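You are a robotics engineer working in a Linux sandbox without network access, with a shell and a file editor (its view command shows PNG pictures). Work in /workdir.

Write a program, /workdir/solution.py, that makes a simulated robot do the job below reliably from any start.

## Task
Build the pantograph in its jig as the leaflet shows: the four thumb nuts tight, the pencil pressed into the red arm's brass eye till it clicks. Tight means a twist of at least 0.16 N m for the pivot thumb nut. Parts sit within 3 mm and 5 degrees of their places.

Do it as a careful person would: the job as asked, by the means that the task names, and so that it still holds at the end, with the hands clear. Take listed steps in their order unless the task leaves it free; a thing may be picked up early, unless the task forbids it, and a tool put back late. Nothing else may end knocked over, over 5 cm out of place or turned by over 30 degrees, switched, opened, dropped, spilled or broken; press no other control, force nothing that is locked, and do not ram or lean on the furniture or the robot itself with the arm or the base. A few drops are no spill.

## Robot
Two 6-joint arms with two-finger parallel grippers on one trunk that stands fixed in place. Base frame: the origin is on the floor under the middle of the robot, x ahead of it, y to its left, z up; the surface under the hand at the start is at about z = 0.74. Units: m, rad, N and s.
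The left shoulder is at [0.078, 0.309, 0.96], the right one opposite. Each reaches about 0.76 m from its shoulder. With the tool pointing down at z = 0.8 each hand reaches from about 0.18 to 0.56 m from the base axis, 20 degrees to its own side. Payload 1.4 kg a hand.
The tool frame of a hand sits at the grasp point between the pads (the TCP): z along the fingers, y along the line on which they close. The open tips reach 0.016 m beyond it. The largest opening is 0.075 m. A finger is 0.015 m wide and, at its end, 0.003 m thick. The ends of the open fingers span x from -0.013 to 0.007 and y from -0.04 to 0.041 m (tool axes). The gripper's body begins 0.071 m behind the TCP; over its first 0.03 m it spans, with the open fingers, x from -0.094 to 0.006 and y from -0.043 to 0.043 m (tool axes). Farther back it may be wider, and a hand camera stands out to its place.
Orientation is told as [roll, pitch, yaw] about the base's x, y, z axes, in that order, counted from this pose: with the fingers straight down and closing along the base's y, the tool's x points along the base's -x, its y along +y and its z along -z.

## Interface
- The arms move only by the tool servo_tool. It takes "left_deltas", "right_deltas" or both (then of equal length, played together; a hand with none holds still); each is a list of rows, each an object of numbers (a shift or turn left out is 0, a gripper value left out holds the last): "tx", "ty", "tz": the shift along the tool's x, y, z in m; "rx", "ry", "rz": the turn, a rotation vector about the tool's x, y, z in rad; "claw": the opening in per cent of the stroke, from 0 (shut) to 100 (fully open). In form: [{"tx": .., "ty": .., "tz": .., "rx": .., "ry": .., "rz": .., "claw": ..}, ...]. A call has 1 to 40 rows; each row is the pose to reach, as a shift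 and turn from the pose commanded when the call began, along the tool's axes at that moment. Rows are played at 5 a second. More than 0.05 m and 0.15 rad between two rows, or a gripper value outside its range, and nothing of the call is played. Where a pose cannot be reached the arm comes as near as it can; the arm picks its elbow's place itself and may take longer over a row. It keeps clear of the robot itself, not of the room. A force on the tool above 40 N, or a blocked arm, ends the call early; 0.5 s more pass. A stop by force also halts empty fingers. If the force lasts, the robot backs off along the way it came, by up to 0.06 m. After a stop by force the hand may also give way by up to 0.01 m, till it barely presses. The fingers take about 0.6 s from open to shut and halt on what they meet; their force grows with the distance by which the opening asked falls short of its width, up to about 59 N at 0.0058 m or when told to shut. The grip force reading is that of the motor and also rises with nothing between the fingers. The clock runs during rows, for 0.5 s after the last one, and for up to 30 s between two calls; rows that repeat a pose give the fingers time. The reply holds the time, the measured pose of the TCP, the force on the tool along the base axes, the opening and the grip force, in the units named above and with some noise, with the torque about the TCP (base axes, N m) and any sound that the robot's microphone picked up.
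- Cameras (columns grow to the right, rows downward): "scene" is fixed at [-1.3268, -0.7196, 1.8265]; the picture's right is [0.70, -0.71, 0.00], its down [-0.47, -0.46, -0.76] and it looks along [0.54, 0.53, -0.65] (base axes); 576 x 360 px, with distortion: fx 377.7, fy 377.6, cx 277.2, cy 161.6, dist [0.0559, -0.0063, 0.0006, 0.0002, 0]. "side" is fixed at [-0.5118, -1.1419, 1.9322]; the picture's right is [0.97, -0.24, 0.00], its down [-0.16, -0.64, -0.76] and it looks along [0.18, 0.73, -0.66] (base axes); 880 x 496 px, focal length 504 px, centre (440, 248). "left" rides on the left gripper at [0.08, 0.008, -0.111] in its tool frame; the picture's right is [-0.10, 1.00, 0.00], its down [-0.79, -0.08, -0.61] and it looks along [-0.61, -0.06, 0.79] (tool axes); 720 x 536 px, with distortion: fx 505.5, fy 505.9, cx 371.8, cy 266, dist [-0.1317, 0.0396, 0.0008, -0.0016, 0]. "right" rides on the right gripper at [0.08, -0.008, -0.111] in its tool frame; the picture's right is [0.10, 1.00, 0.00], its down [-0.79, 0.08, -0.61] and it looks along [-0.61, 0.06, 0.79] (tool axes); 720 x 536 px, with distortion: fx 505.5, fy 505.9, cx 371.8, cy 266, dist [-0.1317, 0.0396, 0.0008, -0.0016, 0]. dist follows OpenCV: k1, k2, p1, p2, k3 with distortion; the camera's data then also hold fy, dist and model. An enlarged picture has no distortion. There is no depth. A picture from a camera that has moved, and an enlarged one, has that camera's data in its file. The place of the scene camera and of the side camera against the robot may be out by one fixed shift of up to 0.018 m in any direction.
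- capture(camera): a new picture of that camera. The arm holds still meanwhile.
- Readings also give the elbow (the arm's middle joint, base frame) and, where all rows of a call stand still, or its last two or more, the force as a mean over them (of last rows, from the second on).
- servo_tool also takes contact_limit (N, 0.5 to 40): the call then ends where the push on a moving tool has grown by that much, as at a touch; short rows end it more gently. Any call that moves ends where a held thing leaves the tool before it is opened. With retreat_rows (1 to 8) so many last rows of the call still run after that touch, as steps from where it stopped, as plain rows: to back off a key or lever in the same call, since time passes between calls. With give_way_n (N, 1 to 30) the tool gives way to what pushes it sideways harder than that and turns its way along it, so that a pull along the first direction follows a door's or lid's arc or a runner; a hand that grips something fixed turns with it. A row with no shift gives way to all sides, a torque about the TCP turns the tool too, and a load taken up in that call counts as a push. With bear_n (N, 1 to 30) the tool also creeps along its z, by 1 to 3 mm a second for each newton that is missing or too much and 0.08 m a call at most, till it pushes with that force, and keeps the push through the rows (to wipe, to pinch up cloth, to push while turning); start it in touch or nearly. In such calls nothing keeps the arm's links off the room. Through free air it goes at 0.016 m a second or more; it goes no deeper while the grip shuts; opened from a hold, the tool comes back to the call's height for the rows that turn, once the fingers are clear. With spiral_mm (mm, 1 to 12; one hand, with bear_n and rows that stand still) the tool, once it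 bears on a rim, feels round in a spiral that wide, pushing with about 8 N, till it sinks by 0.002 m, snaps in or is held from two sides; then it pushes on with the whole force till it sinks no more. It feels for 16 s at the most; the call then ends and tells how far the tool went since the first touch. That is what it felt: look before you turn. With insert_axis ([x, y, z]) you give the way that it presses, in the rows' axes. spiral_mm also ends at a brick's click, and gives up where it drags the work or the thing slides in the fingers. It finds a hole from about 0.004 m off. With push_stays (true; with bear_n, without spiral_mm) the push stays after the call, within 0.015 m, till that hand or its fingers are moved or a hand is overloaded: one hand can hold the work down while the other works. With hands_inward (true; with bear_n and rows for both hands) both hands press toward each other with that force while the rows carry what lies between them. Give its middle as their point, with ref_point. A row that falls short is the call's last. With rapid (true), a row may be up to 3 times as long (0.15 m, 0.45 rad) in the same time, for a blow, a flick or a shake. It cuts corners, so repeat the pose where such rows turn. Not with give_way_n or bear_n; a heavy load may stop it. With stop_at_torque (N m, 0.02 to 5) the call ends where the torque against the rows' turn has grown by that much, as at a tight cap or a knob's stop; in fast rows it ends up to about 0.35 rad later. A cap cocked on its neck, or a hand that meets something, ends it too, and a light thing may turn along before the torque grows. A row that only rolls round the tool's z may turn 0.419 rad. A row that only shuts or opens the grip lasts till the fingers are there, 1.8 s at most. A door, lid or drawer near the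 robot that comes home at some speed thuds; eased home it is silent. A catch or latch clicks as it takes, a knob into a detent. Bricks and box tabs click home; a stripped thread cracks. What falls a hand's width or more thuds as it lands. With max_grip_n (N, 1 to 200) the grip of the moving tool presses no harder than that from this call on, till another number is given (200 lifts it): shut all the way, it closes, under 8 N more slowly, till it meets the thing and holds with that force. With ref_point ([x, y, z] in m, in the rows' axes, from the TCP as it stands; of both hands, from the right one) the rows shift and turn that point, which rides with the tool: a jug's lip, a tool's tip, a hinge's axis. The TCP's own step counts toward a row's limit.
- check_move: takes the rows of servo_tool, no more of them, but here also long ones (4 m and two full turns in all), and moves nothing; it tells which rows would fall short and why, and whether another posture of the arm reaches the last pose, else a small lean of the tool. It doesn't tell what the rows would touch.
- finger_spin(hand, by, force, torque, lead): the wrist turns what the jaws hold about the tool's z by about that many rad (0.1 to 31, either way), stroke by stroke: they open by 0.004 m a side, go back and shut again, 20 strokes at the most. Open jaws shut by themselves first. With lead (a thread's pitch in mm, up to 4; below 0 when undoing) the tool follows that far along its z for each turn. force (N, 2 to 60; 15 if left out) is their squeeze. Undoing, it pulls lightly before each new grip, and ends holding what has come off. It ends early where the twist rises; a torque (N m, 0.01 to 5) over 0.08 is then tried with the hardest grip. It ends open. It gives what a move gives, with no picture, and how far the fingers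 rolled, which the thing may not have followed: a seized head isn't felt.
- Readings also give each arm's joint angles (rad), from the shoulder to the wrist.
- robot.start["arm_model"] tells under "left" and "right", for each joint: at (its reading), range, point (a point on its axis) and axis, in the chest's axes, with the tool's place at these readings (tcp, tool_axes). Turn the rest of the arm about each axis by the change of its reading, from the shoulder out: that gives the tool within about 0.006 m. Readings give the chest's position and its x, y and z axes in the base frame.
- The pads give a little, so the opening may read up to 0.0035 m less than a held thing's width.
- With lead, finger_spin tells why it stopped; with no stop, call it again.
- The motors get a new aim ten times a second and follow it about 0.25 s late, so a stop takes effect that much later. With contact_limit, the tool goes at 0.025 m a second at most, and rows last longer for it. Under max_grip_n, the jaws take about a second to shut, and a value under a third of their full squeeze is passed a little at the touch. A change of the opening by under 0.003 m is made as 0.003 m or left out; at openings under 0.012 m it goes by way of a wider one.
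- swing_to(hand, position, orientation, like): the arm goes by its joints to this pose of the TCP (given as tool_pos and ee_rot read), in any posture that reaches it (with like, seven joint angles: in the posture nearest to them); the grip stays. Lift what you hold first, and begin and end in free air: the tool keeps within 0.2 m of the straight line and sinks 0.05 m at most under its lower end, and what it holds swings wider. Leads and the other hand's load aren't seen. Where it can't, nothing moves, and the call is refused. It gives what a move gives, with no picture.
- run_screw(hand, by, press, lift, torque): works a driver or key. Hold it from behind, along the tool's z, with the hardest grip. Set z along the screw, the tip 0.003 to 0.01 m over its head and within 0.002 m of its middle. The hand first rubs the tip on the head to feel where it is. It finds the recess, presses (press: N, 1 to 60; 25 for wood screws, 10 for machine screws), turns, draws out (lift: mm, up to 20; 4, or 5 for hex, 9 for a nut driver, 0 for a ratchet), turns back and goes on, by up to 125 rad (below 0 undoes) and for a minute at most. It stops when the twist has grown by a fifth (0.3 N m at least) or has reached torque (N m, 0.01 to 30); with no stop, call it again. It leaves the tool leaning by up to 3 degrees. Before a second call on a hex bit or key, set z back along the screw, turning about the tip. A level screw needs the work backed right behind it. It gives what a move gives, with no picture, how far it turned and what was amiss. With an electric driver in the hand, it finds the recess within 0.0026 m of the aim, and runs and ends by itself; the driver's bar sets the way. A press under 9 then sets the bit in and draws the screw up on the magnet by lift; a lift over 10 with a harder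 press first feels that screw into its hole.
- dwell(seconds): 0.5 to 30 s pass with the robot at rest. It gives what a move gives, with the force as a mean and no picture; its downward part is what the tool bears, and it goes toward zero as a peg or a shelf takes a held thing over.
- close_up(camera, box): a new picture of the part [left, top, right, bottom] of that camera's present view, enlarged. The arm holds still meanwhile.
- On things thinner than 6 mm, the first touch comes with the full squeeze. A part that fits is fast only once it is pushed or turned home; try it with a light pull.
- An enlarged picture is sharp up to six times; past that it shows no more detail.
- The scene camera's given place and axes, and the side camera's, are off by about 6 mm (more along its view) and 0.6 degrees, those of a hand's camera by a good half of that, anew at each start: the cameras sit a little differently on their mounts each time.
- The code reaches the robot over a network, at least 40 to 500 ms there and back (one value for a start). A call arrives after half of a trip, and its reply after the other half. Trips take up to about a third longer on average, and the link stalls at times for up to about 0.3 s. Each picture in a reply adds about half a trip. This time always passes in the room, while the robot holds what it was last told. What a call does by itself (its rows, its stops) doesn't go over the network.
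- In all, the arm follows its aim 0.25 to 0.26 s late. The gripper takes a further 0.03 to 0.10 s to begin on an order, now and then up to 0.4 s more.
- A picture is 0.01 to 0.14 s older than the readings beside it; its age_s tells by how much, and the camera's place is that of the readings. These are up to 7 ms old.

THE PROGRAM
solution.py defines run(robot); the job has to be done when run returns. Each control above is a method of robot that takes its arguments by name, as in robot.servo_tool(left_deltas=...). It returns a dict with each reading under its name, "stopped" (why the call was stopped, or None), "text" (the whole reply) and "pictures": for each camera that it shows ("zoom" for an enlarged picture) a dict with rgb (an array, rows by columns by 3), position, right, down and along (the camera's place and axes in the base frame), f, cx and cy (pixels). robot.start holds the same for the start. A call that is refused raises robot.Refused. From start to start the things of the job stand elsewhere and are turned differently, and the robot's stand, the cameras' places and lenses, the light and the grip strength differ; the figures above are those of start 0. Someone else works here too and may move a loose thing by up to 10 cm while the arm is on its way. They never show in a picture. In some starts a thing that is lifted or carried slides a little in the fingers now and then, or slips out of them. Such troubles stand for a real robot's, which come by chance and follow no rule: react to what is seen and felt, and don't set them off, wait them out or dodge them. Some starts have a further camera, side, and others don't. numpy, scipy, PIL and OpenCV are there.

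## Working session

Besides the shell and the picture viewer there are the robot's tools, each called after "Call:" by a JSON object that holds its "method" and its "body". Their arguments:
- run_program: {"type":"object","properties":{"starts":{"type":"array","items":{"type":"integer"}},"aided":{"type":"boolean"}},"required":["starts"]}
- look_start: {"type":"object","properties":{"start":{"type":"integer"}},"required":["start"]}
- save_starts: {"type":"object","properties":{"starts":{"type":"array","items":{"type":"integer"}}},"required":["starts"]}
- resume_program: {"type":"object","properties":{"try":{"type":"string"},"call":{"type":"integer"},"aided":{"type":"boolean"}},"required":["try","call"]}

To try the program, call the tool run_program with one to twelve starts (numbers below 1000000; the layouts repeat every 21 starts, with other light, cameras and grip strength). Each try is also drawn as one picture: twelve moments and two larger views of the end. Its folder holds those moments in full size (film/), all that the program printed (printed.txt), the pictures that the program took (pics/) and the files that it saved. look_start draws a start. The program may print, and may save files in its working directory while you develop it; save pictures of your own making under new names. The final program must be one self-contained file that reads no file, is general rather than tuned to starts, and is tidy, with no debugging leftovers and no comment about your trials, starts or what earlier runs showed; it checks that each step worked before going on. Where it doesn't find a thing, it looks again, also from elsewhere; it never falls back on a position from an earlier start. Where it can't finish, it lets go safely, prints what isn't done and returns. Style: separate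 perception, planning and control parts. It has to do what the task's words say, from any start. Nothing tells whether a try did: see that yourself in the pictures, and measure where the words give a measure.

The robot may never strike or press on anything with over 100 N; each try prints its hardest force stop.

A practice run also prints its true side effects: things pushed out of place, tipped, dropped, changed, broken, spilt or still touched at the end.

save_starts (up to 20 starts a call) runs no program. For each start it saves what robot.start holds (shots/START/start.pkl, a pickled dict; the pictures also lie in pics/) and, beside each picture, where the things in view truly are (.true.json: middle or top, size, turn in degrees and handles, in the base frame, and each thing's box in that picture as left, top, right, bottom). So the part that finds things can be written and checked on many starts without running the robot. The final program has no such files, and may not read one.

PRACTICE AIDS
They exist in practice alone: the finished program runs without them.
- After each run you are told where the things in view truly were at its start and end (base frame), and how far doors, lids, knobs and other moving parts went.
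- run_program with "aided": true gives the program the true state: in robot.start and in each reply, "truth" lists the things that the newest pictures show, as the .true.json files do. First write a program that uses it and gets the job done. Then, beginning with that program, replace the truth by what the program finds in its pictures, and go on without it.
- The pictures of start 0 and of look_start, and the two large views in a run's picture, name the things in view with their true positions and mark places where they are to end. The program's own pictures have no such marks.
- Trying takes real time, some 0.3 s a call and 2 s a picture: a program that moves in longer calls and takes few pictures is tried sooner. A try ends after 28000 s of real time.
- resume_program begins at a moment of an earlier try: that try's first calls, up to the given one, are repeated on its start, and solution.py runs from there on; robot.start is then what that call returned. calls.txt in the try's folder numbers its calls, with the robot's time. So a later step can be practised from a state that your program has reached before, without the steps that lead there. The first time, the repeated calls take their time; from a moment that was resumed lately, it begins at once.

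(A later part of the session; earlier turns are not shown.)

```bash
cd /workdir; wc -l src/*.py dev/panto.py; cat solution.py; cat dev/t7.py; grep -n "def " src/64_planner.py src/70_arm.py
```

```text
   149 src/10_geometry.py
   160 src/15_shapes.py
   100 src/20_things.py
   109 src/25_robot.py
   181 src/30_vision.py
    76 src/35_jig.py
   265 src/40_parts.py
    75 src/45_calibration.py
   306 src/50_scene.py
    65 src/60_terrain.py
   105 src/62_grasps.py
   334 src/64_planner.py
   238 src/70_arm.py
   290 src/80_worker.py
   187 src/85_skills.py
   332 src/90_job.py
  2993 dev/panto.py
  5965 total
exec(open('/workdir/dev/h.py').read())
def run(robot): play(robot,'/workdir/runs/058_start111/ck_213.pkl',until='right',most=5)
exec(open('/workdir/dev/h.py').read())
c=case('060_start111',248,'held'); S=c.scene; job=c.job; arm=c.arm
t=S.loose('pivot post')[0]; arm.troubles=[]
print([(x.kind,mm(x.middle).round().tolist()) for x in S.things if x.kind not in BARS])
anchor=arm.held; arm.held=None
terrain=Terrain(S,t)
xs=np.arange(0.74,0.58,-0.01); ys=np.arange(-0.12,-0.44,-0.01)
t0=time.time()
for x in xs:
    row=''
    for y in ys:
        p=np.array([x,y,t.middle[2]])
        poses=[shifted(turned(t.pose,Z*a,t.middle),p-t.middle) for a in np.arange(8)*np.pi/4]
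        free=np.array([terrain.over(apply(T,t.shape.skin)*(1,1,0))[:,1].min()>-0.745 for T in poses])
        if not free.any(): row+=' ##'; continue
        cs=holding_costs(arm,terrain,t.kind,poses)[0].min(1)
        row+=f' {int((np.isfinite(cs)&free).sum())}'+('*' if np.isfinite(cs[0]) and free[0] else ' ')
    print(f'{x:.2f}',row)
print('    ',' '.join(f'{int(round(-y*100)):2d}' for y in ys),time.time()-t0)
src/64_planner.py:22:def cheapest(options):
src/64_planner.py:26:def posture_cost(arm, tools):
src/64_planner.py:44:def hand_costs(arm, terrain, tools, opening):
src/64_planner.py:52:def sight_cost(tool):
src/64_planner.py:57:def holding_costs(arm, terrain, kind, poses):
src/64_planner.py:74:def relay_poses(scene, terrain, kind, attitude):
src/64_planner.py:102:def plan_move(scene, arms, thing, goal):
src/64_planner.py:137:def plan_set_down(scene, arm):
src/64_planner.py:147:def plan_pinch(scene, arms, thing):
src/64_planner.py:175:def plan_flattening(scene, arms, bar, rest):
src/64_planner.py:192:def plan_touch(arms, terrain, thing):
src/64_planner.py:213:def plan_rake(scene, arm, thing):
src/64_planner.py:227:def drag_step(press, terrain, tool, step):
src/64_planner.py:238:def plan_drag(scene, arms, thing):
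src/64_planner.py:265:def can_hold(arm, terrain, T):
src/64_planner.py:270:def plan_press(scene, arms, point):
src/64_planner.py:282:def plan_strokes(scene, arms, nut, middle):
src/64_planner.py:296:def transit(arm, terrain, goal, opening):
src/64_planner.py:314:def view_pose(arm, terrain, point, distance, yaws=None, steepness=ANY_VIEW):
src/70_arm.py:26:def servo_row(step, opening):
src/70_arm.py:31:def fewest_joints(J, miss):
src/70_arm.py:42:    def __init__(self, robot, name):
src/70_arm.py:56:    def pose(self):
src/70_arm.py:60:    def load(self):
src/70_arm.py:65:    def empty(self):
src/70_arm.py:68:    def spans(self, width):
src/70_arm.py:72:    def read(self, reply, route=()):
src/70_arm.py:85:    def arrive(self, q, route=()):
src/70_arm.py:91:    def picture(self, box=None):
src/70_arm.py:100:    def play(self, aims, opening=None, route=(), **options):
src/70_arm.py:123:    def synchronise(self):
src/70_arm.py:134:    def lead(self, q, direction):
src/70_arm.py:142:    def run(self, route, opening=None, forces=None, point=(0, 0, 0), fingers_first=False, **options):
src/70_arm.py:160:    def lowering(self, drop, point):
src/70_arm.py:165:    def work(self, stages, point, drop=0.0):
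src/70_arm.py:181:    def reachable(self, T):
src/70_arm.py:187:    def motors(self, T):
src/70_arm.py:190:    def line(self, T, step=0.02):
src/70_arm.py:196:    def move(self, T, step=0.02, **options):
src/70_arm.py:199:    def rise(self, height, step=0.012, start=None, **options):
src/70_arm.py:202:    def miss(self, T, point=(0, 0, 0)):
src/70_arm.py:207:    def settle(self, T, within, point=(0, 0, 0), landing=False, tries=8):
src/70_arm.py:227:    def poise(self, T, point, within, height=0.005):
src/70_arm.py:234:    def poise_load(self, T, point, within, height=0.005):
src/70_arm.py:237:    def grip(self, opening, force=200):
```

```bash
cd /workdir; cat src/64_planner.py
```

```text
# ----------------------------------------------------------------------------
# Planning: which hand takes a part, how, and by which way
# ----------------------------------------------------------------------------

Move = namedtuple("Move", "cost strain arm grasp goal final")
Strokes = namedtuple("Strokes", "cost arm lean first last")
Press = namedtuple("Press", "cost arm tool tip")
Drag = namedtuple("Drag", "press tools")
Rake = namedtuple("Rake", "cost peg move")
HOVER = 0.045
CRUISE = TABLE + 0.095
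FINGER_ROOM = 0.012
NUT_OPENING = NUT_WIDTH + 0.02
PRESS_DEPTH = 0.001
AWKWARD = 9
EASY_ELBOW = 0.8
ON_SIDE = ry(np.pi / 2)
ANY_VIEW, SLANTING, STEEP, OVERHEAD = (0, 1), (0.5, 0.75), (0.68, 1), (0.85, 1)


def cheapest(options):
    return min((option for option in options if np.isfinite(option.cost)), key=lambda option: option.cost, default=None)


def posture_cost(arm, tools):
    """How awkward tool poses are for an arm: more where it has had trouble, and infinite out of its reach."""
    q = arm.calibration.motors(tools)
    room = joint_room(q)
    lean = np.arccos(np.clip(-tools[:, 2, 2], -1, 1))
    stretch = np.clip(1.2 - q[:, 2], 0, 1)
    cost = 0.8 * lean ** 2 + 0.15 * q[:, 5] ** 2 + 2 * np.clip(1 - room / 0.12, 0, 1) + 2 * stretch ** 2
    cost[room <= 0] = np.inf
    for T in arm.troubles:
        alike = np.einsum("nab,ab->n", tools[:, :3, :3], T[:3, :3]) > 1 + 2 * np.cos(0.3)
        cost += 2 * (alike & (np.linalg.norm(tools[:, :3, 3] - T[:3, 3], axis=1) < 0.06))
    rearmost = (tools[:, 0, :3] @ HAND_OUTLINE.T).min(1) + tools[:, 0, 3] - arm.chain.shoulder[0]
    for k in np.flatnonzero((room > 0) & (rearmost < 0.18)):
        gap = arm.chain.body_room(q[k])
        cost[k] += np.interp(gap, (0.012, 0.035), (3, 0)) if gap > 0.012 else np.inf
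    return cost


def hand_costs(arm, terrain, tools, opening):
    costs = posture_cost(arm, tools)
    reached = np.isfinite(costs)
    if reached.any():
        costs[reached] += terrain.crowding(tools[reached], opening)
    return costs


def sight_cost(tool):
    """The camera measures an upright post in the fingers well only from its side, which it sees as the hand leans."""
    return np.interp(-tool[2, 0], (-0.4, -0.15, 0, 0.35), (10, 4, 1.5, 0))


def holding_costs(arm, terrain, kind, poses):
    """The cost of each grasp on a part at each pose, at its best symmetry, and that symmetry."""
    grasps, symmetries = grasps_of(kind), symmetries_of(kind)
    tools = np.array(poses)[:, None, None] @ symmetries @ np.array([grasp.tool for grasp in grasps])[:, None]
    costs = np.full(tools.shape[:3], np.inf)
    fit = (abs(tools[..., 2, 1]) < 0.2) & (tools[..., 2, 2] < -0.3)
    raised = tools[fit].copy()
    raised[:, 2, 3] += HOVER
    costs[fit] = posture_cost(arm, tools[fit]) + 0.3 * posture_cost(arm, raised)
    widths = np.array([grasp.width for grasp in grasps])[:, None]
    for width in np.unique(widths):
        chosen = np.isfinite(costs) & (widths == width)
        if chosen.any():
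            costs[chosen] += terrain.crowding(tools[chosen], width + FINGER_ROOM)
    return costs.min(2), costs.argmin(2)


def relay_poses(scene, terrain, kind, attitude):
    """Places on the jig, or on the arms in it, where a part can be put down: upright, or in an attitude at any yaw."""
    shape, poses = SHAPES[kind], []
    if kind in BARS:
        turns, spots = [rz(np.pi + a) for a in np.radians([-40, -20, 0, 12, 24, 36])], (0.07, 0.107, 0.14)
        spots = itertools.product(spots, np.arange(-0.12, 0.121, 0.015))
    else:
        turns = [np.eye(3)] if attitude is None else [rz(a) @ attitude for a in np.arange(12) * np.pi / 6]
        spots = itertools.product((0.025, 0.107, 0.19), (-0.15, -0.075, 0, 0.075, 0.15))
    for (x, y), R in itertools.product(spots, turns):
        T = scene.jig @ pose(np.array([x, y, 0]) - R @ shape.middle * (1, 1, 0), R)
        points = apply(T, shape.skin)
        points[:, 2] -= points[:, 2].min()
        rise = -terrain.over(points * (1, 1, 0))
        floor = rise[:, 3].max()
        bearing = points[rise[:, 0] > floor - 0.0015]
        if kind in BARS:
            along = (bearing - apply(T, shape.middle)) @ T[:3, 0]
            balanced = len(along) and min(along.max(), -along.min()) > 0.035
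            steady = balanced and floor < TABLE + SHOULDER + ARM_THICKNESS + 0.002
        else:
            sockets = np.linalg.norm(points[:, None, :2] - apply(scene.jig, list(SEAT.values()))[:, :2], axis=2)
            steady = len(bearing) == len(points) and sockets.min() > 0.025 and floor < scene.jig[2, 3] + 0.002
        if steady:
            poses.append(shifted(T, Z * (floor - apply(T, shape.corners)[:, 2].min())))
    return poses


def plan_move(scene, arms, thing, goal):
    """The first move of the cheapest way to bring a thing to its goal, with up to two relays, or None.

    The pencil is better put in by the right hand, as the left one can then hold the frame down.
    """
    terrain, kind = Terrain(scene, thing), thing.kind.removesuffix(" in stand")
    grasps, symmetries = grasps_of(kind), symmetries_of(kind)
    base = np.array([2 + grasp.cost for grasp in grasps])
    for relays in (False, True):
        poses = [terrain.rested(thing.shape, thing.pose), goal]
        if relays:
            poses += relay_poses(scene, terrain, kind, ON_SIDE if kind in POSTS + ("pencil",) else None)
        if relays and thing.pose[2, 2] < -0.9:
            poses += relay_poses(scene, terrain, kind, ON_SIDE)
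        costs, turns = map(np.array, zip(*(holding_costs(arm, terrain, kind, poses) for arm in arms)))
        if kind in POSTS:
            costs[:, 1] += [sight_cost(goal @ grasp.tool) for grasp in grasps]
        if kind == "pencil":
            costs[:, 1] += [[4 * (arm.name == "left")] for arm in arms]
        left = np.where(np.arange(len(poses)) == 1, 0, np.inf)
        for _ in range(2):
            onward = (costs + left[:, None]).min(1)
            left = np.minimum(left, (costs + onward[:, None] + base + 1).min((0, 2)))
            left[0] = np.inf
        total = costs[:, :1] + costs + left[:, None] + base
        a, p, g = np.unravel_index(total.argmin(), total.shape)
        if total[a, p, g] < (np.inf if relays else 8):
            first, second = symmetries[turns[a, 0, g]], symmetries[turns[a, p, g]]
            grasp = turned_grasp(grasps[g], first)
            return Move(total[a, p, g], costs[a, 0, g], arms[a], grasp, poses[p] @ second @ inv(first), p == 1)
        if np.isinf(costs[:, 0]).all():
            break
    return None


def plan_set_down(scene, arm):
    """Where the held thing is best put down just as it is held, or None."""
    terrain = Terrain(scene, arm.held)
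    poses = relay_poses(scene, terrain, arm.held.kind, arm.load[:3, :3])
    if not poses:
        return None
    costs = hand_costs(arm, terrain, np.array(poses) @ inv(arm.hold), arm.grasp.width + FINGER_ROOM)
    return poses[np.argmin(costs)] if np.isfinite(min(costs)) else None


def plan_pinch(scene, arms, thing):
    """A rough pinch of any part of a thing that is hard to grasp, to bring it onto the jig, or None."""
    terrain, options = Terrain(scene, thing), []
    start = terrain.rested(thing.shape, thing.pose)
    yaws, leans = np.linspace(-0.9, 0.9, 13), np.radians([20, 35, *range(44, 72, 3)])
    for arm, yaw, lean, spin in itertools.product(arms, yaws, leans, (0, -0.4, 0.4, -0.75, 0.75)):
        R = tool_turn(heading(thing.middle - arm.chain.shoulder) + yaw, lean) @ rz(spin)
        points = apply(start, thing.shape.fine_skin) @ R
        tips = np.unique(np.round(points * (1, 0, 1) / 0.002), axis=0) * 0.002 + (0, points[:, 1].mean(), -0.011)
        tools = np.tile(pose(R=R), (len(tips), 1, 1))
        tools[:, :3, 3] = tips @ R.T
        reached = joint_room(arm.calibration.motors(tools)) > 0
        if not reached.any():
            continue
        tips, tools = tips[reached], tools[reached]
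        tips[:, 1], widths, leeway = pinches(points, tips)
        tools[:, :3, 3] = tips @ R.T
        widths = np.ceil(widths / 0.004) * 0.004
        for width in np.unique(widths[(leeway > 0) & (widths < STROKE - FINGER_ROOM)]):
            chosen = (leeway > 0) & (widths == width)
            costs = hand_costs(arm, terrain, tools[chosen], width + FINGER_ROOM)
            costs += 6 / leeway[chosen] + 3 * abs(spin) + 20 * width
            tool = inv(start) @ tools[chosen][costs.argmin()]
            grasp = Grasp(tool, apply(tool, Z * 0.011), width, False, 0, True)
            options.append(Move(AWKWARD + costs.min(), costs.min(), arm, grasp, None, False))
    return cheapest(options)


def plan_flattening(scene, arms, bar, rest):
    """How an arm that lies askew is pinched from above, and set on its rest so aslant that it falls flat. Or None."""
    terrain, options = Terrain(scene, bar), []
    start, sideways = terrain.rested(bar.shape, bar.pose), unit(np.cross(Z, bar.pose[:3, 0]))
    frame = pose(apply(start, bar.shape.middle), np.c_[start[:3, 0], sideways, np.cross(start[:3, 0], sideways)])
    width = 2 * abs(sideways @ start[:3, :3]) @ bar.shape.pieces[0].half
    grasps = [grasp for x in (-0.025, 0, 0.025) for grasp in grasps_at((x, 0, 0.003), width, 0.004, False, (0, np.pi))]
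    tools = np.array([grasp.tool for grasp in grasps])
    for arm, turn, tilt in itertools.product(arms, (0, np.pi), (-0.6, 0.6)):
        end = pose(rest[:3, 3] + Z * 0.011, rz(heading(rest[:3, 0]) + turn) @ rx(tilt))
        strains, costs = (hand_costs(arm, terrain, T @ tools, width + FINGER_ROOM) for T in (frame, end))
        best = (strains + costs).argmin()
        grasp = turned_grasp(grasps[best], inv(start) @ frame)._replace(rough=True)
        options.append(Move(strains[best] + costs[best], strains[best], arm, grasp, end @ inv(frame) @ start, False))
    return cheapest(options)


def plan_touch(arms, terrain, thing):
    """How a fingertip, or a held rake, is best laid on top of a thing at the edge of the reach, or None.

    The hand reaches farthest when it lies on its side. Without a rake it is open and uses its lower finger.
    """
    points = apply(thing.pose, thing.shape.fine_skin)
    top = points[points[:, 2] > points[:, 2].max() - 0.001].mean(0)
    fingertips, options = np.array([point for point in hand_points(STROKE)[0] if point[2] > 0.008]), []
    yaws, leans = np.linspace(-0.3, 0.3, 7), np.radians(np.arange(30, 88, 3))
    for arm, yaw, lean, spin in itertools.product(arms, yaws, leans, LYING):
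        ends = apply(arm.hold, arm.held.shape.fine_skin) if arm.held else fingertips
        past = np.array([0.005, 0.002, 0, -0.002, -0.004]) + 0.005 * bool(arm.held)
        outward = heading(top - arm.chain.shoulder)
        R = tool_turn(outward + yaw, lean) @ rz(spin)
        tip = np.average(ends, 0, np.exp(-ends @ R[2] / 0.0015))
        tools = np.array([pose(top + level(outward) * distance - R @ tip, R) for distance in past])
        costs = hand_costs(arm, terrain, tools, arm.opening if arm.held else STROKE) - 500 * past
        options.append(Press(costs.min(), arm, tools[costs.argmin()], tip))
    return cheapest(options)


def plan_rake(scene, arm, thing):
    """Which loose peg an arm best takes to reach a thing, and how: by the stud, with the fingers in line. Or None."""
    options = []
    for peg in (other for other in scene.loose(*PEGS) if other is not thing):
        terrain = Terrain(scene, peg)
        costs, turns = holding_costs(arm, terrain, peg.kind, [terrain.rested(peg.shape, peg.pose)])
        for grasp, cost, turn in zip(grasps_of(peg.kind), costs[0], symmetries_of(peg.kind)[turns[0]]):
            askew = 2 + grasp.tool[2, 2] - abs(grasp.tool[1, 1])
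            if grasp.width < 0.01:
                move = Move(cost, cost, arm, turned_grasp(grasp, turn), peg.pose, False)
                options.append(Rake(cost + 30 * askew + 3 * (peg.kind in POSTS), peg, move))
    return cheapest(options)


def drag_step(press, terrain, tool, step):
    """The tool's pose after a step of a drag, or None. The hand keeps facing outward, and steepens as it comes in."""
    arm, tip = press.arm, apply(tool, press.tip)
    outward = heading(tip + step - arm.chain.shoulder)
    tool = turned(tool, Z * wrap(outward - heading(tip - arm.chain.shoulder)), tip)
    tools = np.array([shifted(turned(tool, level(outward + np.pi / 2) * steeper, tip), step)
                      for steeper in (0, 0.03, 0.06)])
    costs = hand_costs(arm, terrain, tools, arm.opening if arm.held else STROKE)
    return tools[costs.argmin()] if np.isfinite(costs.min()) else None


def plan_drag(scene, arms, thing):
    """How a thing that is too far away to be grasped is drawn nearer by a fingertip, or None."""
    terrain = Terrain(scene, thing)
    press = plan_touch(arms, terrain, thing)
    if press is None:
        return None
    shoulder, footprint, ways = press.arm.chain.shoulder, apply(thing.pose, thing.shape.skin) * (1, 1, 0), []
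    floor = terrain.over(footprint)[:, 0].max() - 0.004
    untouched = footprint[terrain.over(footprint)[:, 2] > floor]
    footprint = untouched if 0 < len(untouched) and terrain.over(footprint)[:, 1].min() < floor else footprint
    for direction in heading(shoulder - thing.middle) + np.radians(np.arange(-85, 86, 5)):
        tools = [press.tool]
        for length in np.arange(0.01, 0.165, 0.01):
            shift = level(direction) * length
            tools = tools + [drag_step(press, terrain, tools[-1], level(direction) * 0.01)]
            if tools[-1] is None or terrain.over(footprint + shift)[:, 1].min() < floor:
                break
            ways.append((shifted(thing.pose, shift), length, tools))
    if not ways:
        return None
    ends, lengths, routes = zip(*ways)
    holding = holding_costs(press.arm, terrain, thing.kind.removesuffix(" in stand"), ends)[0].min(1)
    distance = np.linalg.norm(np.array(ends)[:, :2, 3] - shoulder[:2], axis=1)
    costs = np.minimum(holding + 20 * np.array(lengths), 30 * distance + 2 * np.array(lengths))
    return Drag(press, routes[costs.argmin()])


def can_hold(arm, terrain, T):
    """Whether the hand has room and reach to hold its load at T, give or take a little."""
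    return np.isfinite(hand_costs(arm, terrain, (shifted(T, Z * 0.003) @ inv(arm.hold))[None], arm.opening)[0])


def plan_press(scene, arms, point):
    """How the shut fingertips are best set on a point, or None."""
    terrain, options = Terrain(scene), []
    for arm in arms:
        tools = np.array([pad_tool(point + Z * 0.004, lean, heading(point - arm.chain.shoulder) + yaw, PRESS_DEPTH)
                          for yaw in np.linspace(-1.2, 1.2, 9) for lean in LEANS[3:13]])
        costs = hand_costs(arm, terrain, tools, 0) + arm.parked
        tool = shifted(tools[costs.argmin()], -Z * 0.004)
        options.append(Press(costs.min(), arm, tool, apply(inv(tool), point)))
    return cheapest(options)


def plan_strokes(scene, arms, nut, middle):
    """The arm, the lean and the yaws between which a nut on its stud is best turned, or None."""
    terrain, yaws, options = Terrain(scene, nut), np.arange(2.6, -2.6, -0.05), []
    for arm, lean in itertools.product(arms, LEANS[LEANS > -0.2]):
        tools = np.array([pad_tool(middle, lean, yaw, WHEEL_DEPTH) for yaw in yaws])
        costs = hand_costs(arm, terrain, tools, NUT_OPENING)
        for count in (4, 6, 8, 10, 13, 16, 20, 25, 30, 36, 44, 52, 60):
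            windows = np.lib.stride_tricks.sliding_window_view(costs, count + 1)
            totals = 0.5 * (windows.max(1) + windows.mean(1)) + 90 / count
            best = totals.argmin()
            options.append(Strokes(totals[best], arm, lean, yaws[best], yaws[best + count]))
    return cheapest(options)


def transit(arm, terrain, goal, opening):
    """A route to the goal's joint angles on which the hand and its load pass over everything."""
    points = np.vstack(hand_points(opening) + ((apply(arm.hold, arm.held.shape.skin),) if arm.held else ()))
    speed = arm.chain.jacobian((arm.q + goal) / 2) @ (goal - arm.q)
    count = int(max(norm(speed[:3]) / 0.03, norm(speed[3:]) / 0.1, abs(goal - arm.q).max() / 0.12)) + 1
    route = np.linspace(arm.q, goal, count + 1)
    tools = np.array([arm.calibration.tool(q, 0) for q in route])
    room = np.array([terrain.over(apply(T, points))[:, -1].min() for T in tools])
    if count > 1:
        lowest = np.array([apply(T, points)[:, 2].min() for T in tools])
        under_way = np.linalg.norm(tools[:, None, :2, 3] - tools[[0, -1], :2, 3], axis=2).min(1) > 0.05
        lift = np.clip(np.maximum(0.025 - room, (CRUISE - lowest) * under_way), 0, 0.3)
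        lift = np.max(lift[:, None] - 0.015 * abs(np.arange(count + 1) - np.arange(count + 1)[:, None]), 0)
        route = [q if rise <= 0 else np.clip(arm.motors(shifted(T, Z * rise)), *JOINT_RANGE.T)
                 for q, T, rise in zip(route, tools, lift)]
    return list(route) + [goal]


def view_pose(arm, terrain, point, distance, yaws=None, steepness=ANY_VIEW):
    """Joint angles from which the hand's camera looks down on a point, or None.

    It stays farther off where it has to, or where the sine of its line of sight would leave the range of steepness.
    Far out, the camera gets overhead only if the hand is rolled over.
    """
    mount = arm.calibration.mount
    sight = unit(mount[:3, :3] @ (0, -0.2, 1))
    yaws = heading(point - arm.chain.shoulder) + np.linspace(-1.2, 1.2, 9) if yaws is None else yaws
    spins = (0, -1.5, 1.5, -1.85, 1.85) if steepness == OVERHEAD else (0,)
    turns = [tool_turn(yaw, lean) @ rz(spin) for yaw in yaws for lean in np.linspace(-0.3, 1, 14) for spin in spins]
    steps = (0, 0.04, 0.08, 0.12, 0.16, 0.2)
    tools = np.array([pose(point - R @ (mount[:3, 3] + sight * (distance + farther)), R)
                      for farther in steps for R in turns])
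    fall = -tools[:, 2, :3] @ sight
    costs = 40 * np.repeat(steps, len(turns)) - 1.5 * fall + 40 * abs(fall - np.clip(fall, *steepness))
    if terrain:
        costs += hand_costs(arm, terrain, tools, STROKE)
    else:
        costs += np.where(tools[:, 2, 3] > TABLE + 0.16, posture_cost(arm, tools), np.inf)
    return arm.calibration.motors(tools[costs.argmin()]) if np.isfinite(costs.min()) else None
```

```bash
cd /workdir; cat src/70_arm.py src/80_worker.py
```

```text
# ----------------------------------------------------------------------------
# Control: one arm. Its joints are springs with friction, so each is aimed past its goal.
# ----------------------------------------------------------------------------

STIFFNESS = np.array([80, 75, 80, 10, 10, 10.0])
LAG = np.array([6.5, 8, 9, 12, 12.5, 12]) / 1000
LAG_BY_LOAD = np.array([0, 1.7, 1.2, 4, 4, 0]) / 1000
SAG_BY_LOAD = np.array([0, -0.3, -0.5, 2, 0, 0]) / 1000
SCATTER = np.array([1.8, 3.5, 5, 3, 2.2, 2.2]) / 1000
STRAIGHTEST = 0.54
NEARLY_STRAIGHT = 0.68
SHOULDER_JOINT = np.eye(6)[1]
HOME = np.array([-0.6, 0.0, 1.55, 1.35, np.pi / 2, 0])
SUBSETS = np.array(list(itertools.product((False, True), repeat=6)))


class Trouble(Exception):
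    """A step did not go as planned."""


class Stop(Trouble):
    """The robot ended a move early."""


def servo_row(step, opening):
    row = dict(zip(("tx", "ty", "tz", "rx", "ry", "rz"), map(float, to_twist(step))))
    return row if opening is None else dict(row, claw=float(np.clip(100 * opening / STROKE, 0, 100)))


def fewest_joints(J, miss):
    """A step of the joints against a miss. Each joint that moves adds its scatter, so few are used."""
    options = []
    for subset in SUBSETS[1:]:
        step, used = np.zeros(6), J[:, subset]
        step[subset] = np.linalg.solve(used.T @ used + np.eye(subset.sum()) / 0.05 ** 2, used.T @ miss)
        options.append((norm(miss - J @ step) ** 2 + norm(used * SCATTER[subset]) ** 2 + 0.01 * subset.sum(), step))
    return min(options, key=lambda option: option[0])[1]


class Arm:
    def __init__(self, robot, name):
        start = robot.start
        self.robot, self.name = robot, name
        first, second = start["arm_model"][name]["point"][:2]
        self.chain = Chain(-1 if name == "left" else 1, np.add(start["chest position"], [*first[:2], second[2]]))
        self.q, self.slack, self.clicked = np.delete(start[name + "_joint angles"], 2), np.zeros(6), False
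        self.read(start)
        self.aim = self.q.copy()
        mount = inv(self.chain.tool(self.q)) @ reported_pose(start["pictures"][name])
        self.calibration = Calibration(self.chain, mount)
        self.held = self.hold = self.grasp = self.last_picture = None
        self.home, self.parked, self.in_step, self.troubles = HOME, False, True, []

    @property
    def pose(self):
        return self.calibration.tool(self.q, self.slack)

    @property
    def load(self):
        """The pose of the held thing."""
        return self.pose @ self.hold

    @property
    def empty(self):
        return self.opening < 0.002

    def spans(self, width):
        """Whether the shut fingers have something of this width between them."""
        return abs(self.opening + 0.001 - width) < 0.003

    def read(self, reply, route=()):
        """Takes in a reply's readings. route is the way that the joints were meant to come."""
        q = np.delete(reply[self.name + "_joint angles"], 2)
        T = self.chain.tool(q)
        R = Rotation.from_euler("xyz", reply[self.name + "_ee_rot"]).as_matrix() @ DOWN
        miss = np.r_[reply[self.name + "_tool_pos"] - T[:3, 3], rotvec(R @ T[:3, :3].T)]
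        weight = np.r_[5, 5, 5, 1, 1, 1]
        J = self.chain.jacobian(q) * weight[:, None]
        self.arrive(q + np.linalg.solve(J.T @ J + np.eye(6), J.T @ (miss * weight)), route)
        self.opening = reply[self.name + "_opening"]
        self.push = reply[self.name + "_contact_force"][2]
        self.clicked |= any(word in str(reply.get("heard")) for word in ("click", "snap"))

    def arrive(self, q, route=()):
        slack = np.clip(self.slack - (q - self.q) / PLAY, -1, 1)
        for point in route:
            slack = np.where(abs(q - point) > 0.012, np.sign(point - q), slack)
        self.q, self.slack = q, slack

    def picture(self, box=None):
        if box is None:
            data = self.robot.capture(camera=self.name)["pictures"][self.name]
        else:
            data = self.robot.close_up(camera=self.name, box=[int(side) for side in box])["pictures"]["zoom"]
        self.arrive(self.chain.joints(reported_pose(data) @ inv(self.calibration.mount)))
        self.last_picture = data
        return data

    def play(self, aims, opening=None, route=(), **options):
        """Plays joint aims as rows, with one opening or one for each aim.

        Further rows are put in where a step is too long, or too quick for an elbow that is nearly straight.
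        """
        steps, last, pace = [], self.aim, 2 if options.get("rapid") else 1
        for aim, width in zip(np.clip(aims, *HARD_RANGE.T), np.broadcast_to(opening, len(aims))):
            speeds = [self.chain.jacobian(q) @ (aim - last) for q in (last, (last + aim) / 2, aim)]
            count = int(max(max(norm(v[:3]) / 0.046, norm(v[3:]) / 0.14) for v in speeds) / pace) + 1
            if min(aim[2], last[2]) < NEARLY_STRAIGHT:
                count = max(count, int(abs(aim - last)[2] / 0.015) + 1)
            steps += [(q, width) for q in np.linspace(last, aim, count + 1)[1:]]
            last = aim
        while steps:
            batch, steps, origin = steps[:40], steps[40:], inv(self.chain.tool(self.aim))
            rows = [servo_row(origin @ self.chain.tool(aim), width) for aim, width in batch]
            reply = self.robot.servo_tool(**{self.name + "_deltas": rows}, **options)
            self.aim = batch[-1][0]
            self.read(reply, route)
            if reply["stopped"] or "out of reach" in reply["text"]:
                self.synchronise()
                raise Stop(f"the {self.name} arm was stopped: {reply['stopped'] or 'out of reach'}")

    def synchronise(self):
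        """Rows count from the commanded pose, which stops and shortfalls change: this sets it outright."""
        self.aim = np.clip(self.q + self.lead(self.q, 0), *HARD_RANGE.T)
        T = self.chain.tool(self.aim)
        orientation = Rotation.from_matrix(T[:3, :3] @ DOWN).as_euler("xyz")
        self.in_step = False
        with contextlib.suppress(self.robot.Refused):
            self.read(self.robot.swing_to(hand=self.name, position=T[:3, 3].tolist(), orientation=orientation.tolist(),
                                          like=np.insert(self.aim, 2, 0).tolist()))
            self.in_step = True

    def lead(self, q, direction):
        """How far past its goal each joint has to be aimed; direction runs from -1 to 1."""
        load = self.chain.weight(q)
        lead = SAG_BY_LOAD * load + direction * (LAG + LAG_BY_LOAD * abs(load))
        if self.held and self.held.kind == "anchor block":
            lead += self.chain.jacobian(q, apply(self.hold, self.held.shape.middle))[2] * ANCHOR_WEIGHT / STIFFNESS
        return lead

    def run(self, route, opening=None, forces=None, point=(0, 0, 0), fingers_first=False, **options):
        """Takes the joints along a route. forces, one for each step, are to act at a point of the tool.

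        Where the fingers open first, the arm stops pushing before they do.
        """
        trail, aims, pause = self.q, [], []
        for k, q in enumerate(route):
            trail = q - np.clip(q - trail, -0.004, 0.004)
            direction = (q - trail) / 0.004
            aims.append(q + self.lead(q, direction) + self.calibration.x[Calibration.SLACK] * direction)
            if forces is not None:
                aims[-1] = aims[-1] + self.chain.jacobian(q, point)[:3].T @ forces[k] / STIFFNESS
        aims += aims[-1:]
        if fingers_first:
            pause = [self.q + self.lead(self.q, 0)] * (2 if opening > self.opening else 0)
            aims = (pause[:1] or [self.aim]) + aims
        self.play(pause + aims, [None] * len(pause) + [opening] * len(aims), route[:-1], **options)

    def lowering(self, drop, point):
        """A route on which the shoulder alone lowers a point of the tool."""
        turn = -drop / self.chain.jacobian(self.q, point)[2, 1]
        return [self.q + SHOULDER_JOINT * turn * k for k in ((0.3, 0.65, 1, 1) if drop else (0,))]

    def work(self, stages, point, drop=0.0):
        """Lowers the held thing by drop, then takes it through stages.

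        A stage is the thing's pose (None to stay), the force at its point by then, and a number of rows.
        """
        point = apply(self.hold, point)
        route = self.lowering(drop, point)
        forces = [0 * Z] * len(route)
        start = self.calibration.tool(route[-1], self.slack) @ self.hold
        for T, force, count in stages:
            shares = np.linspace(0, 1, count + 1)[1:]
            route += [route[-1] if T is None else self.motors(between(start, T, k) @ inv(self.hold)) for k in shares]
            forces += [forces[-1] + (force - forces[-1]) * k for k in shares]
            start = start if T is None else T
        self.run(route, forces=forces, point=point)

    def reachable(self, T):
        """T, drawn in toward the shoulder where the arm would come too near to being straight."""
        inward = unit((self.chain.shoulder - T[:3, 3]) * (1, 1, 0))
        nearer = (shifted(T, inward * distance) for distance in np.arange(0, 0.1, 0.001))
        return next((other for other in nearer if self.calibration.motors(other)[2] > STRAIGHTEST), T)

    def motors(self, T):
        return self.calibration.motors(self.reachable(T))

    def line(self, T, step=0.02):
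        """The joints' route for a straight move of the tool."""
        start, miss = self.pose, self.miss(T)
        count = int(max(norm(miss[:3]), 0.3 * norm(miss[3:])) / step) + 1
        return [self.motors(between(start, T, k)) for k in np.linspace(0, 1, count + 1)[1:]]

    def move(self, T, step=0.02, **options):
        self.run(self.line(T, step), **options)

    def rise(self, height, step=0.012, start=None, **options):
        self.move(shifted(self.pose if start is None else start, Z * height), step, **options)

    def miss(self, T, point=(0, 0, 0)):
        """The shift of a point of the tool and the turn that are left to reach T, in the base's axes."""
        now = self.pose
        return np.r_[apply(T, point) - apply(now, point), rotvec(T[:3, :3] @ now[:3, :3].T)]

    def settle(self, T, within, point=(0, 0, 0), landing=False, tries=8):
        """Nudges the joints till the tool is within the given shifts and turns of T.

        When landing, it is enough that the shoulder alone can bring it there.
        """
        T = self.reachable(T)
        for attempt in range(tries + 1):
            miss, J = self.miss(T, point), self.chain.jacobian(self.q, point)
            if landing:
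                arc = J[:, 1] / J[2, 1]
                miss, J = miss - arc * miss[2], J - np.outer(arc, J[2])
            miss, J = miss / within, J / within[:, None]
            if norm(miss) < 1 + 0.1 * attempt or attempt == tries:
                return norm(miss)
            step = fewest_joints(J, miss)
            direction = np.sign(step) * (abs(step) > 0.0005)
            step += self.calibration.x[Calibration.SLACK] * (self.slack + direction) * abs(direction)
            aim = self.q + step + self.lead(self.q, direction)
            self.play([aim + direction * np.clip((self.aim + 0.7 * step - aim) * direction, 0, 0.015)])

    def poise(self, T, point, within, height=0.005):
        """Brings the tool over T so that the shoulder alone can lower it there. Tells how far."""
        q = self.motors(T)
        self.move(self.calibration.tool(q + SHOULDER_JOINT * height / self.chain.jacobian(q, point)[2, 1], 0), 0.008)
        self.settle(T, within, point, landing=True)
        return -self.miss(T, point)[2]

    def poise_load(self, T, point, within, height=0.005):
        return self.poise(T @ inv(self.hold), apply(self.hold, point), within, height)

    def grip(self, opening, force=200):
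        self.run([], opening, fingers_first=True, max_grip_n=force)

# ----------------------------------------------------------------------------
# Control: looking around, going about, and taking things
# ----------------------------------------------------------------------------

STOCK = {"pivot post": 3, "tracer post": 1, "anchor block": 1, "anchor arm": 1, "link arm": 2, "pencil arm": 1,
         "thumb nut": 4, "pencil in stand": 1, "post holder": 1}
LOOKOUTS = {"right": ((-0.07, -0.32), (0.08, -0.38), (0.27, -0.34), (0.29, -0.1), (-0.03, -0.1)),
            "left": ((0.29, 0.03), (0.1, 0.34), (-0.03, 0.05))}
SEEKING_VIEWS = ((0, 0.33, ANY_VIEW), (0.6, 0.28, ANY_VIEW), (-0.6, 0.28, ANY_VIEW), (0, 0.28, OVERHEAD))
SMALL_KINDS = tuple(kind for kind in STOCK if kind not in BARS)
GENTLE_GRIP = 8
GRASP_WITHIN = np.array([0.0015, 0.0015, 0.0015, 0.03, 0.03, 0.03])


def kinds_like(kind):
    """The kinds that are looked for together with one."""
    return BARS if kind in BARS else SMALL_KINDS + ("pencil",) * (kind == "pencil")


def zoom_box(picture, point, scale):
    """The part of a whole picture that shows a point's surroundings at a given number of pixels per metre."""
    size = np.array([picture.width, picture.height])
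    half = size / 2 * np.clip(picture.scale(point) / scale, 0.2, 1)
    centre = np.clip(picture.project(point), half, size - half)
    return np.r_[centre - half, centre + half]


def within_reach(arm, tool, planned, pad):
    """A tool pose as it is or, at the edge of the reach, turned about its pads toward the pose that was planned."""
    for share in (0, 0.5, 1):
        target = turned(tool, rotvec(planned[:3, :3] @ tool[:3, :3].T) * share, apply(tool, pad))
        if norm(arm.reachable(target) - target) < 0.0035:
            return target
    raise Trouble("the part is out of reach")


class Worker:
    def __init__(self, robot):
        self.arms = [Arm(robot, "right"), Arm(robot, "left")]
        self.scene, self.origins = Scene(), {}
        self.random, self.misses = np.random.default_rng(0), 0

    def look(self, arm):
        picture = self.scene.view(arm, arm.picture())
        self.scene.locate_hand(arm, picture)
        return picture

    def look_closely(self, arm, picture, point, scale):
        if scale < 1.3 * picture.scale(point):
            return picture
        return self.scene.view(arm, arm.picture(zoom_box(picture, point, scale)))

    def clear_way(self, arm):
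        for other in self.arms:
            if other is not arm and not other.parked:
                self.park(other)

    def travel(self, arm, goal, opening=None):
        """Takes a hand to the goal's joint angles, with the other one out of the way."""
        self.clear_way(arm)
        self.fly(arm, goal, opening)

    def fly(self, arm, goal, opening=None):
        if arm.parked or not arm.in_step:
            arm.synchronise()
        arm.parked = False
        route = [goal] if self.scene.jig is None or arm.calibration.last_fix is None else transit(
            arm, Terrain(self.scene, arm.held), goal, max(arm.opening, opening or 0))
        arm.run(route, opening)

    def park(self, arm):
        self.fly(arm, arm.home)
        arm.parked = True

    def go_and_look(self, arm, point, distance=0.33, yaws=None, opening=STROKE, steepness=ANY_VIEW):
        terrain = Terrain(self.scene, arm.held) if arm.calibration.last_fix else None
        goal = view_pose(arm, terrain, point, distance, yaws, steepness)
        if goal is None:
            return None
        self.travel(arm, goal, None if arm.held else opening)
        return self.look(arm)

    def calibrate(self, arm):
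        """Finds the jig with an arm's camera, and the fingers in front of it."""
        side = -arm.chain.side
        spots = [(x, y, TABLE) for x in (0.45, 0.36, 0.56) for y in (0.1, 0.33, -0.08, 0.22)]
        if self.scene.jig is not None:
            spots = 4 * [apply(self.scene.jig, (0.08, 0.05 * side, 0))]
        for spot in spots:
            self.go_and_look(arm, spot + self.random.uniform(-1, 1, 3) * (0.03, 0.03, 0), 0.38)
            if arm.calibration.last_fix:
                break
        else:
            raise Trouble(f"the {arm.name} camera does not find the jig")
        for turn in (0.5, -0.4, 0):
            pictures = []
            for opening, swing in ((STROKE, turn), (0, -turn)):
                spot = apply(self.scene.jig, (0.05, 0.09 * side, 0))
                self.go_and_look(arm, spot, 0.27, [heading(spot - arm.chain.shoulder) + swing], opening)
                pictures.append((arm.last_picture, arm.opening))
            if locate_fingers(arm, pictures):
                return
        raise Trouble(f"the {arm.name} camera does not find the fingers")

    def survey(self, arms, kinds, enough):
        """Looks over the table, then from other sides and with the fingers otherwise, till enough is found."""
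        first = not self.scene.things
        for variation, opening, steepness in ((not first, STROKE, ANY_VIEW), (1, 0, OVERHEAD), (1, STROKE, ANY_VIEW)):
            for arm, (x, y) in ((arm, spot) for arm in arms for spot in LOOKOUTS[arm.name]):
                if variation and enough():
                    return
                dx, dy, turn = self.random.uniform(-1, 1, 3) * (0.05, 0.05, 0.8) * variation
                point = apply(self.scene.jig, (x + dx, y + dy, -JIG_THICKNESS))
                yaws = heading(point - arm.chain.shoulder) + turn + np.linspace(-0.3, 0.3, 3)
                picture = self.go_and_look(arm, point, 0.33, yaws, opening, steepness) or self.go_and_look(arm, point)
                if picture is not None:
                    self.scene.search(arm, picture, kinds)

    def prepare(self):
        for arm in self.arms:
            raised = shifted(arm.pose, Z * (1.04 - arm.pose[2, 3]))
            arm.run([np.clip(arm.motors(raised), *JOINT_RANGE.T), arm.home])
            arm.parked = True
        for arm in self.arms[::-1]:
            self.calibrate(arm)
        self.survey(self.arms, STOCK, lambda: all(len(self.scene.loose(kind)) >= STOCK[kind] for kind in STOCK))

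    def inspect(self, arm, thing, tool=None):
        """Searches round a thing from close by, from the side on which it is to be taken. Tells what it saw."""
        yaw = heading(thing.middle - arm.chain.shoulder) if tool is None else heading(tool[:3, 1]) - np.pi / 2
        yaws = yaw + (0, 0.6, -0.6)[self.misses % 3] + np.linspace(-0.3, 0.3, 5)
        distance = 0.3 if thing.kind in BARS else 0.21
        steepness = OVERHEAD if self.scene.behind_board(thing.middle) else STEEP
        picture = (self.go_and_look(arm, thing.middle, distance, yaws, steepness=steepness)
                   or self.go_and_look(arm, thing.middle, distance, steepness=steepness))
        score, thing.score, seen = thing.score, 0, []
        if picture is not None:
            picture = self.look_closely(arm, picture, thing.middle, 500 / distance)
            seen = self.scene.search(arm, picture, kinds_like(thing.kind))
        self.misses = 0 if thing in seen else self.misses + 1
        if self.misses:
            thing.score = score
            self.scene.doubt(thing)
        return seen

    def seek(self, kinds, point, enough):
        """Searches round a point from several sides, till enough is found."""
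        arm = self.nearest_arm(point)
        for turn, distance, steepness in SEEKING_VIEWS:
            if not enough():
                yaws = heading(point - arm.chain.shoulder) + turn + np.linspace(-0.2, 0.2, 3)
                picture = self.go_and_look(arm, point, distance, yaws, steepness=steepness)
                if picture is not None:
                    self.scene.search(arm, picture, kinds)

    def views_of(self, arm, thing, place, turns):
        """Close pictures of a place from the given sides; a side of None is where the hand stands."""
        middle = apply(place, thing.shape.middle)
        for turn in turns:
            if turn is None:
                picture = self.look(arm)
            else:
                yaws = heading(middle - arm.chain.shoulder) + turn + np.linspace(-0.2, 0.2, 3)
                picture = self.go_and_look(arm, middle, 0.3 if thing.kind in BARS else 0.2, yaws, steepness=SLANTING)
            if picture is not None:
                yield picture if thing.kind in BARS else self.look_closely(arm, picture, middle, 4300)

    def nearest_arm(self, point):
        return min(self.arms, key=lambda arm: norm(point - arm.chain.shoulder) + 0.05 * arm.parked)

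    def examine(self, arm, thing):
        """Measures a loose thing between the open fingers."""
        picture = self.look(arm)
        if thing.kind not in BARS:
            picture = self.look_closely(arm, picture, thing.middle, 4300)
        fit = self.scene.measure(picture, self.scene.materials(arm, picture), thing)
        if fit and fit.support < 0.5:
            self.scene.doubt(thing)
            raise Trouble(f"the {thing.kind} is not where it was")
        if fit:
            thing.pose = fit.pose

    def take_hold(self, thing, move):
        """Shuts the fingers on a thing. Tells the pose at which the tool was aimed."""
        arm, grasp = move.arm, move.grasp
        opening, pad = grasp.width + FINGER_ROOM, apply(inv(grasp.tool), grasp.point)
        planned = thing.pose @ grasp.tool
        self.travel(arm, arm.motors(shifted(planned, Z * HOVER)), opening)
        arm.move(shifted(planned, Z * 0.022), 0.012)
        self.examine(arm, thing)
        ideal = thing.pose @ grasp.tool
        target = within_reach(arm, ideal, planned, pad)
        arm.settle(shifted(target, Z * 0.02), GRASP_WITHIN * (1.5, 1.5, 4, 1.5, 1.5, 1.5), pad)
        arm.run(arm.lowering(arm.poise(target, pad, GRASP_WITHIN, 0.006), pad))
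        if grasp.rough:
            arm.grip(0, GENTLE_GRIP)
        arm.grip(0)
        if arm.empty or not (grasp.rough or arm.spans(grasp.width)):
            width = arm.opening
            arm.grip(max(opening, width + FINGER_ROOM))
            raise Trouble(f"the fingers closed to {width:.4f} m on the {thing.kind}")
        slip = to_twist(inv(arm.pose @ pose(pad)) @ ideal @ pose(pad)) * (1, 0, 1, 0, 1, 0)
        arm.held, arm.grasp, arm.hold = thing, grasp, pose(pad) @ from_twist(slip) @ pose(-pad) @ inv(grasp.tool)
        if thing.kind not in self.origins or not (self.scene.on_board(thing.middle) or thing.askew):
            self.origins[thing.kind.removesuffix(" in stand")] = thing.pose
        return target

    def pick(self, thing, move):
        tool = self.take_hold(thing, move)
        if thing.kind == "pencil in stand":
            self.scene.things.append(Thing("pencil stand", thing.pose))
            thing.kind = "pencil"
            move.arm.rise(0.06, 0.005, tool)
        else:
            move.arm.rise(HOVER, start=tool)

    def drag(self, thing, plan):
        """Draws a thing nearer with a fingertip or a rake on its top. An upright one is only brushed, as it topples."""
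        arm, tip, planned = plan.press.arm, plan.press.tip, thing.middle
        self.travel(arm, arm.motors(shifted(plan.tools[0], Z * 0.025)), None if arm.held else STROKE)
        self.examine(arm, thing)
        tools = [shifted(tool, thing.middle - planned - Z * 0.008) for tool in plan.tools]
        arm.run(arm.lowering(arm.poise(tools[0], tip, GRASP_WITHIN, 0.018), tip))
        force = 0.5 if thing.pose[2, 2] > 0.9 else 2.5
        route = [arm.q] + [arm.motors(between(*pair, share)) for pair in zip(tools, tools[1:]) for share in (0.5, 1)]
        arm.run(route, point=tip, forces=[-Z * force] * len(route))
        thing.pose = shifted(thing.pose, apply(tools[-1], tip) - apply(tools[0], tip))
        arm.rise(HOVER)

    def rake(self, thing, plan):
        """Borrows a peg as a longer finger to draw a thing nearer, and puts it back."""
        arm = plan.move.arm
        self.pick(plan.peg, plan.move)
        place = plan.peg.pose
        try:
            drag = plan_drag(self.scene, [arm], thing)
            if drag is None:
                raise Trouble(f"the {thing.kind} is out of reach")
            self.drag(thing, drag)
        finally:
            self.carry(arm, place)
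            self.lay_down(arm, place)
            self.let_go(arm)

    def lean_on(self, plan, force=8):
        """Sets the shut fingertips on the work, and leaves them pressing on it."""
        arm = plan.arm
        self.fly(arm, arm.motors(shifted(plan.tool, Z * HOVER)), 0)
        self.look(arm)
        route = arm.lowering(arm.poise(plan.tool, plan.tip, GRASP_WITHIN, 0.01), plan.tip)
        forces = np.outer([0] * len(route) + [0.3, 0.7, 1, 1], -Z * force)
        arm.run(route + route[-1:] * 4, forces=forces, point=plan.tip)

    def press(self, point):
        """Presses a point of the work down. Tells which arm did it."""
        plan = plan_press(self.scene, self.arms, point)
        if plan is None:
            raise Trouble("no hand can press the work down")
        self.clear_way(plan.arm)
        self.lean_on(plan)
        plan.arm.rise(HOVER)
        return plan.arm

    def check_hold(self, arm):
        """Measures the hand against the jig, and the held thing against the hand."""
        if arm.empty:
            raise Trouble(f"the {arm.held.kind} slipped out of the fingers")
        picture = self.look(arm)
        if arm.grasp.rough:
            return
        data = arm.last_picture
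        if arm.held.kind not in BARS:
            data = arm.picture(zoom_box(picture, apply(arm.held.pose, arm.held.shape.middle), 6000))
        fit = locate_held(arm, data)
        if fit.support > 0.55:
            arm.hold = fit.pose

    def carry(self, arm, goal):
        """Brings the held thing over a goal, and measures how it is held."""
        self.travel(arm, arm.motors(shifted(goal, Z * 0.04) @ inv(arm.hold)))
        self.check_hold(arm)

    def let_go(self, arm):
        arm.held.pose, arm.held = arm.load, None
        arm.grip(arm.grasp.width + FINGER_ROOM)
        arm.rise(HOVER)

    def lay_down(self, arm, goal):
        arm.work([(shifted(goal, Z * 0.008), 0 * Z, 4), (shifted(goal, -Z * 0.002), 0 * Z, 4)], arm.held.shape.middle)
```

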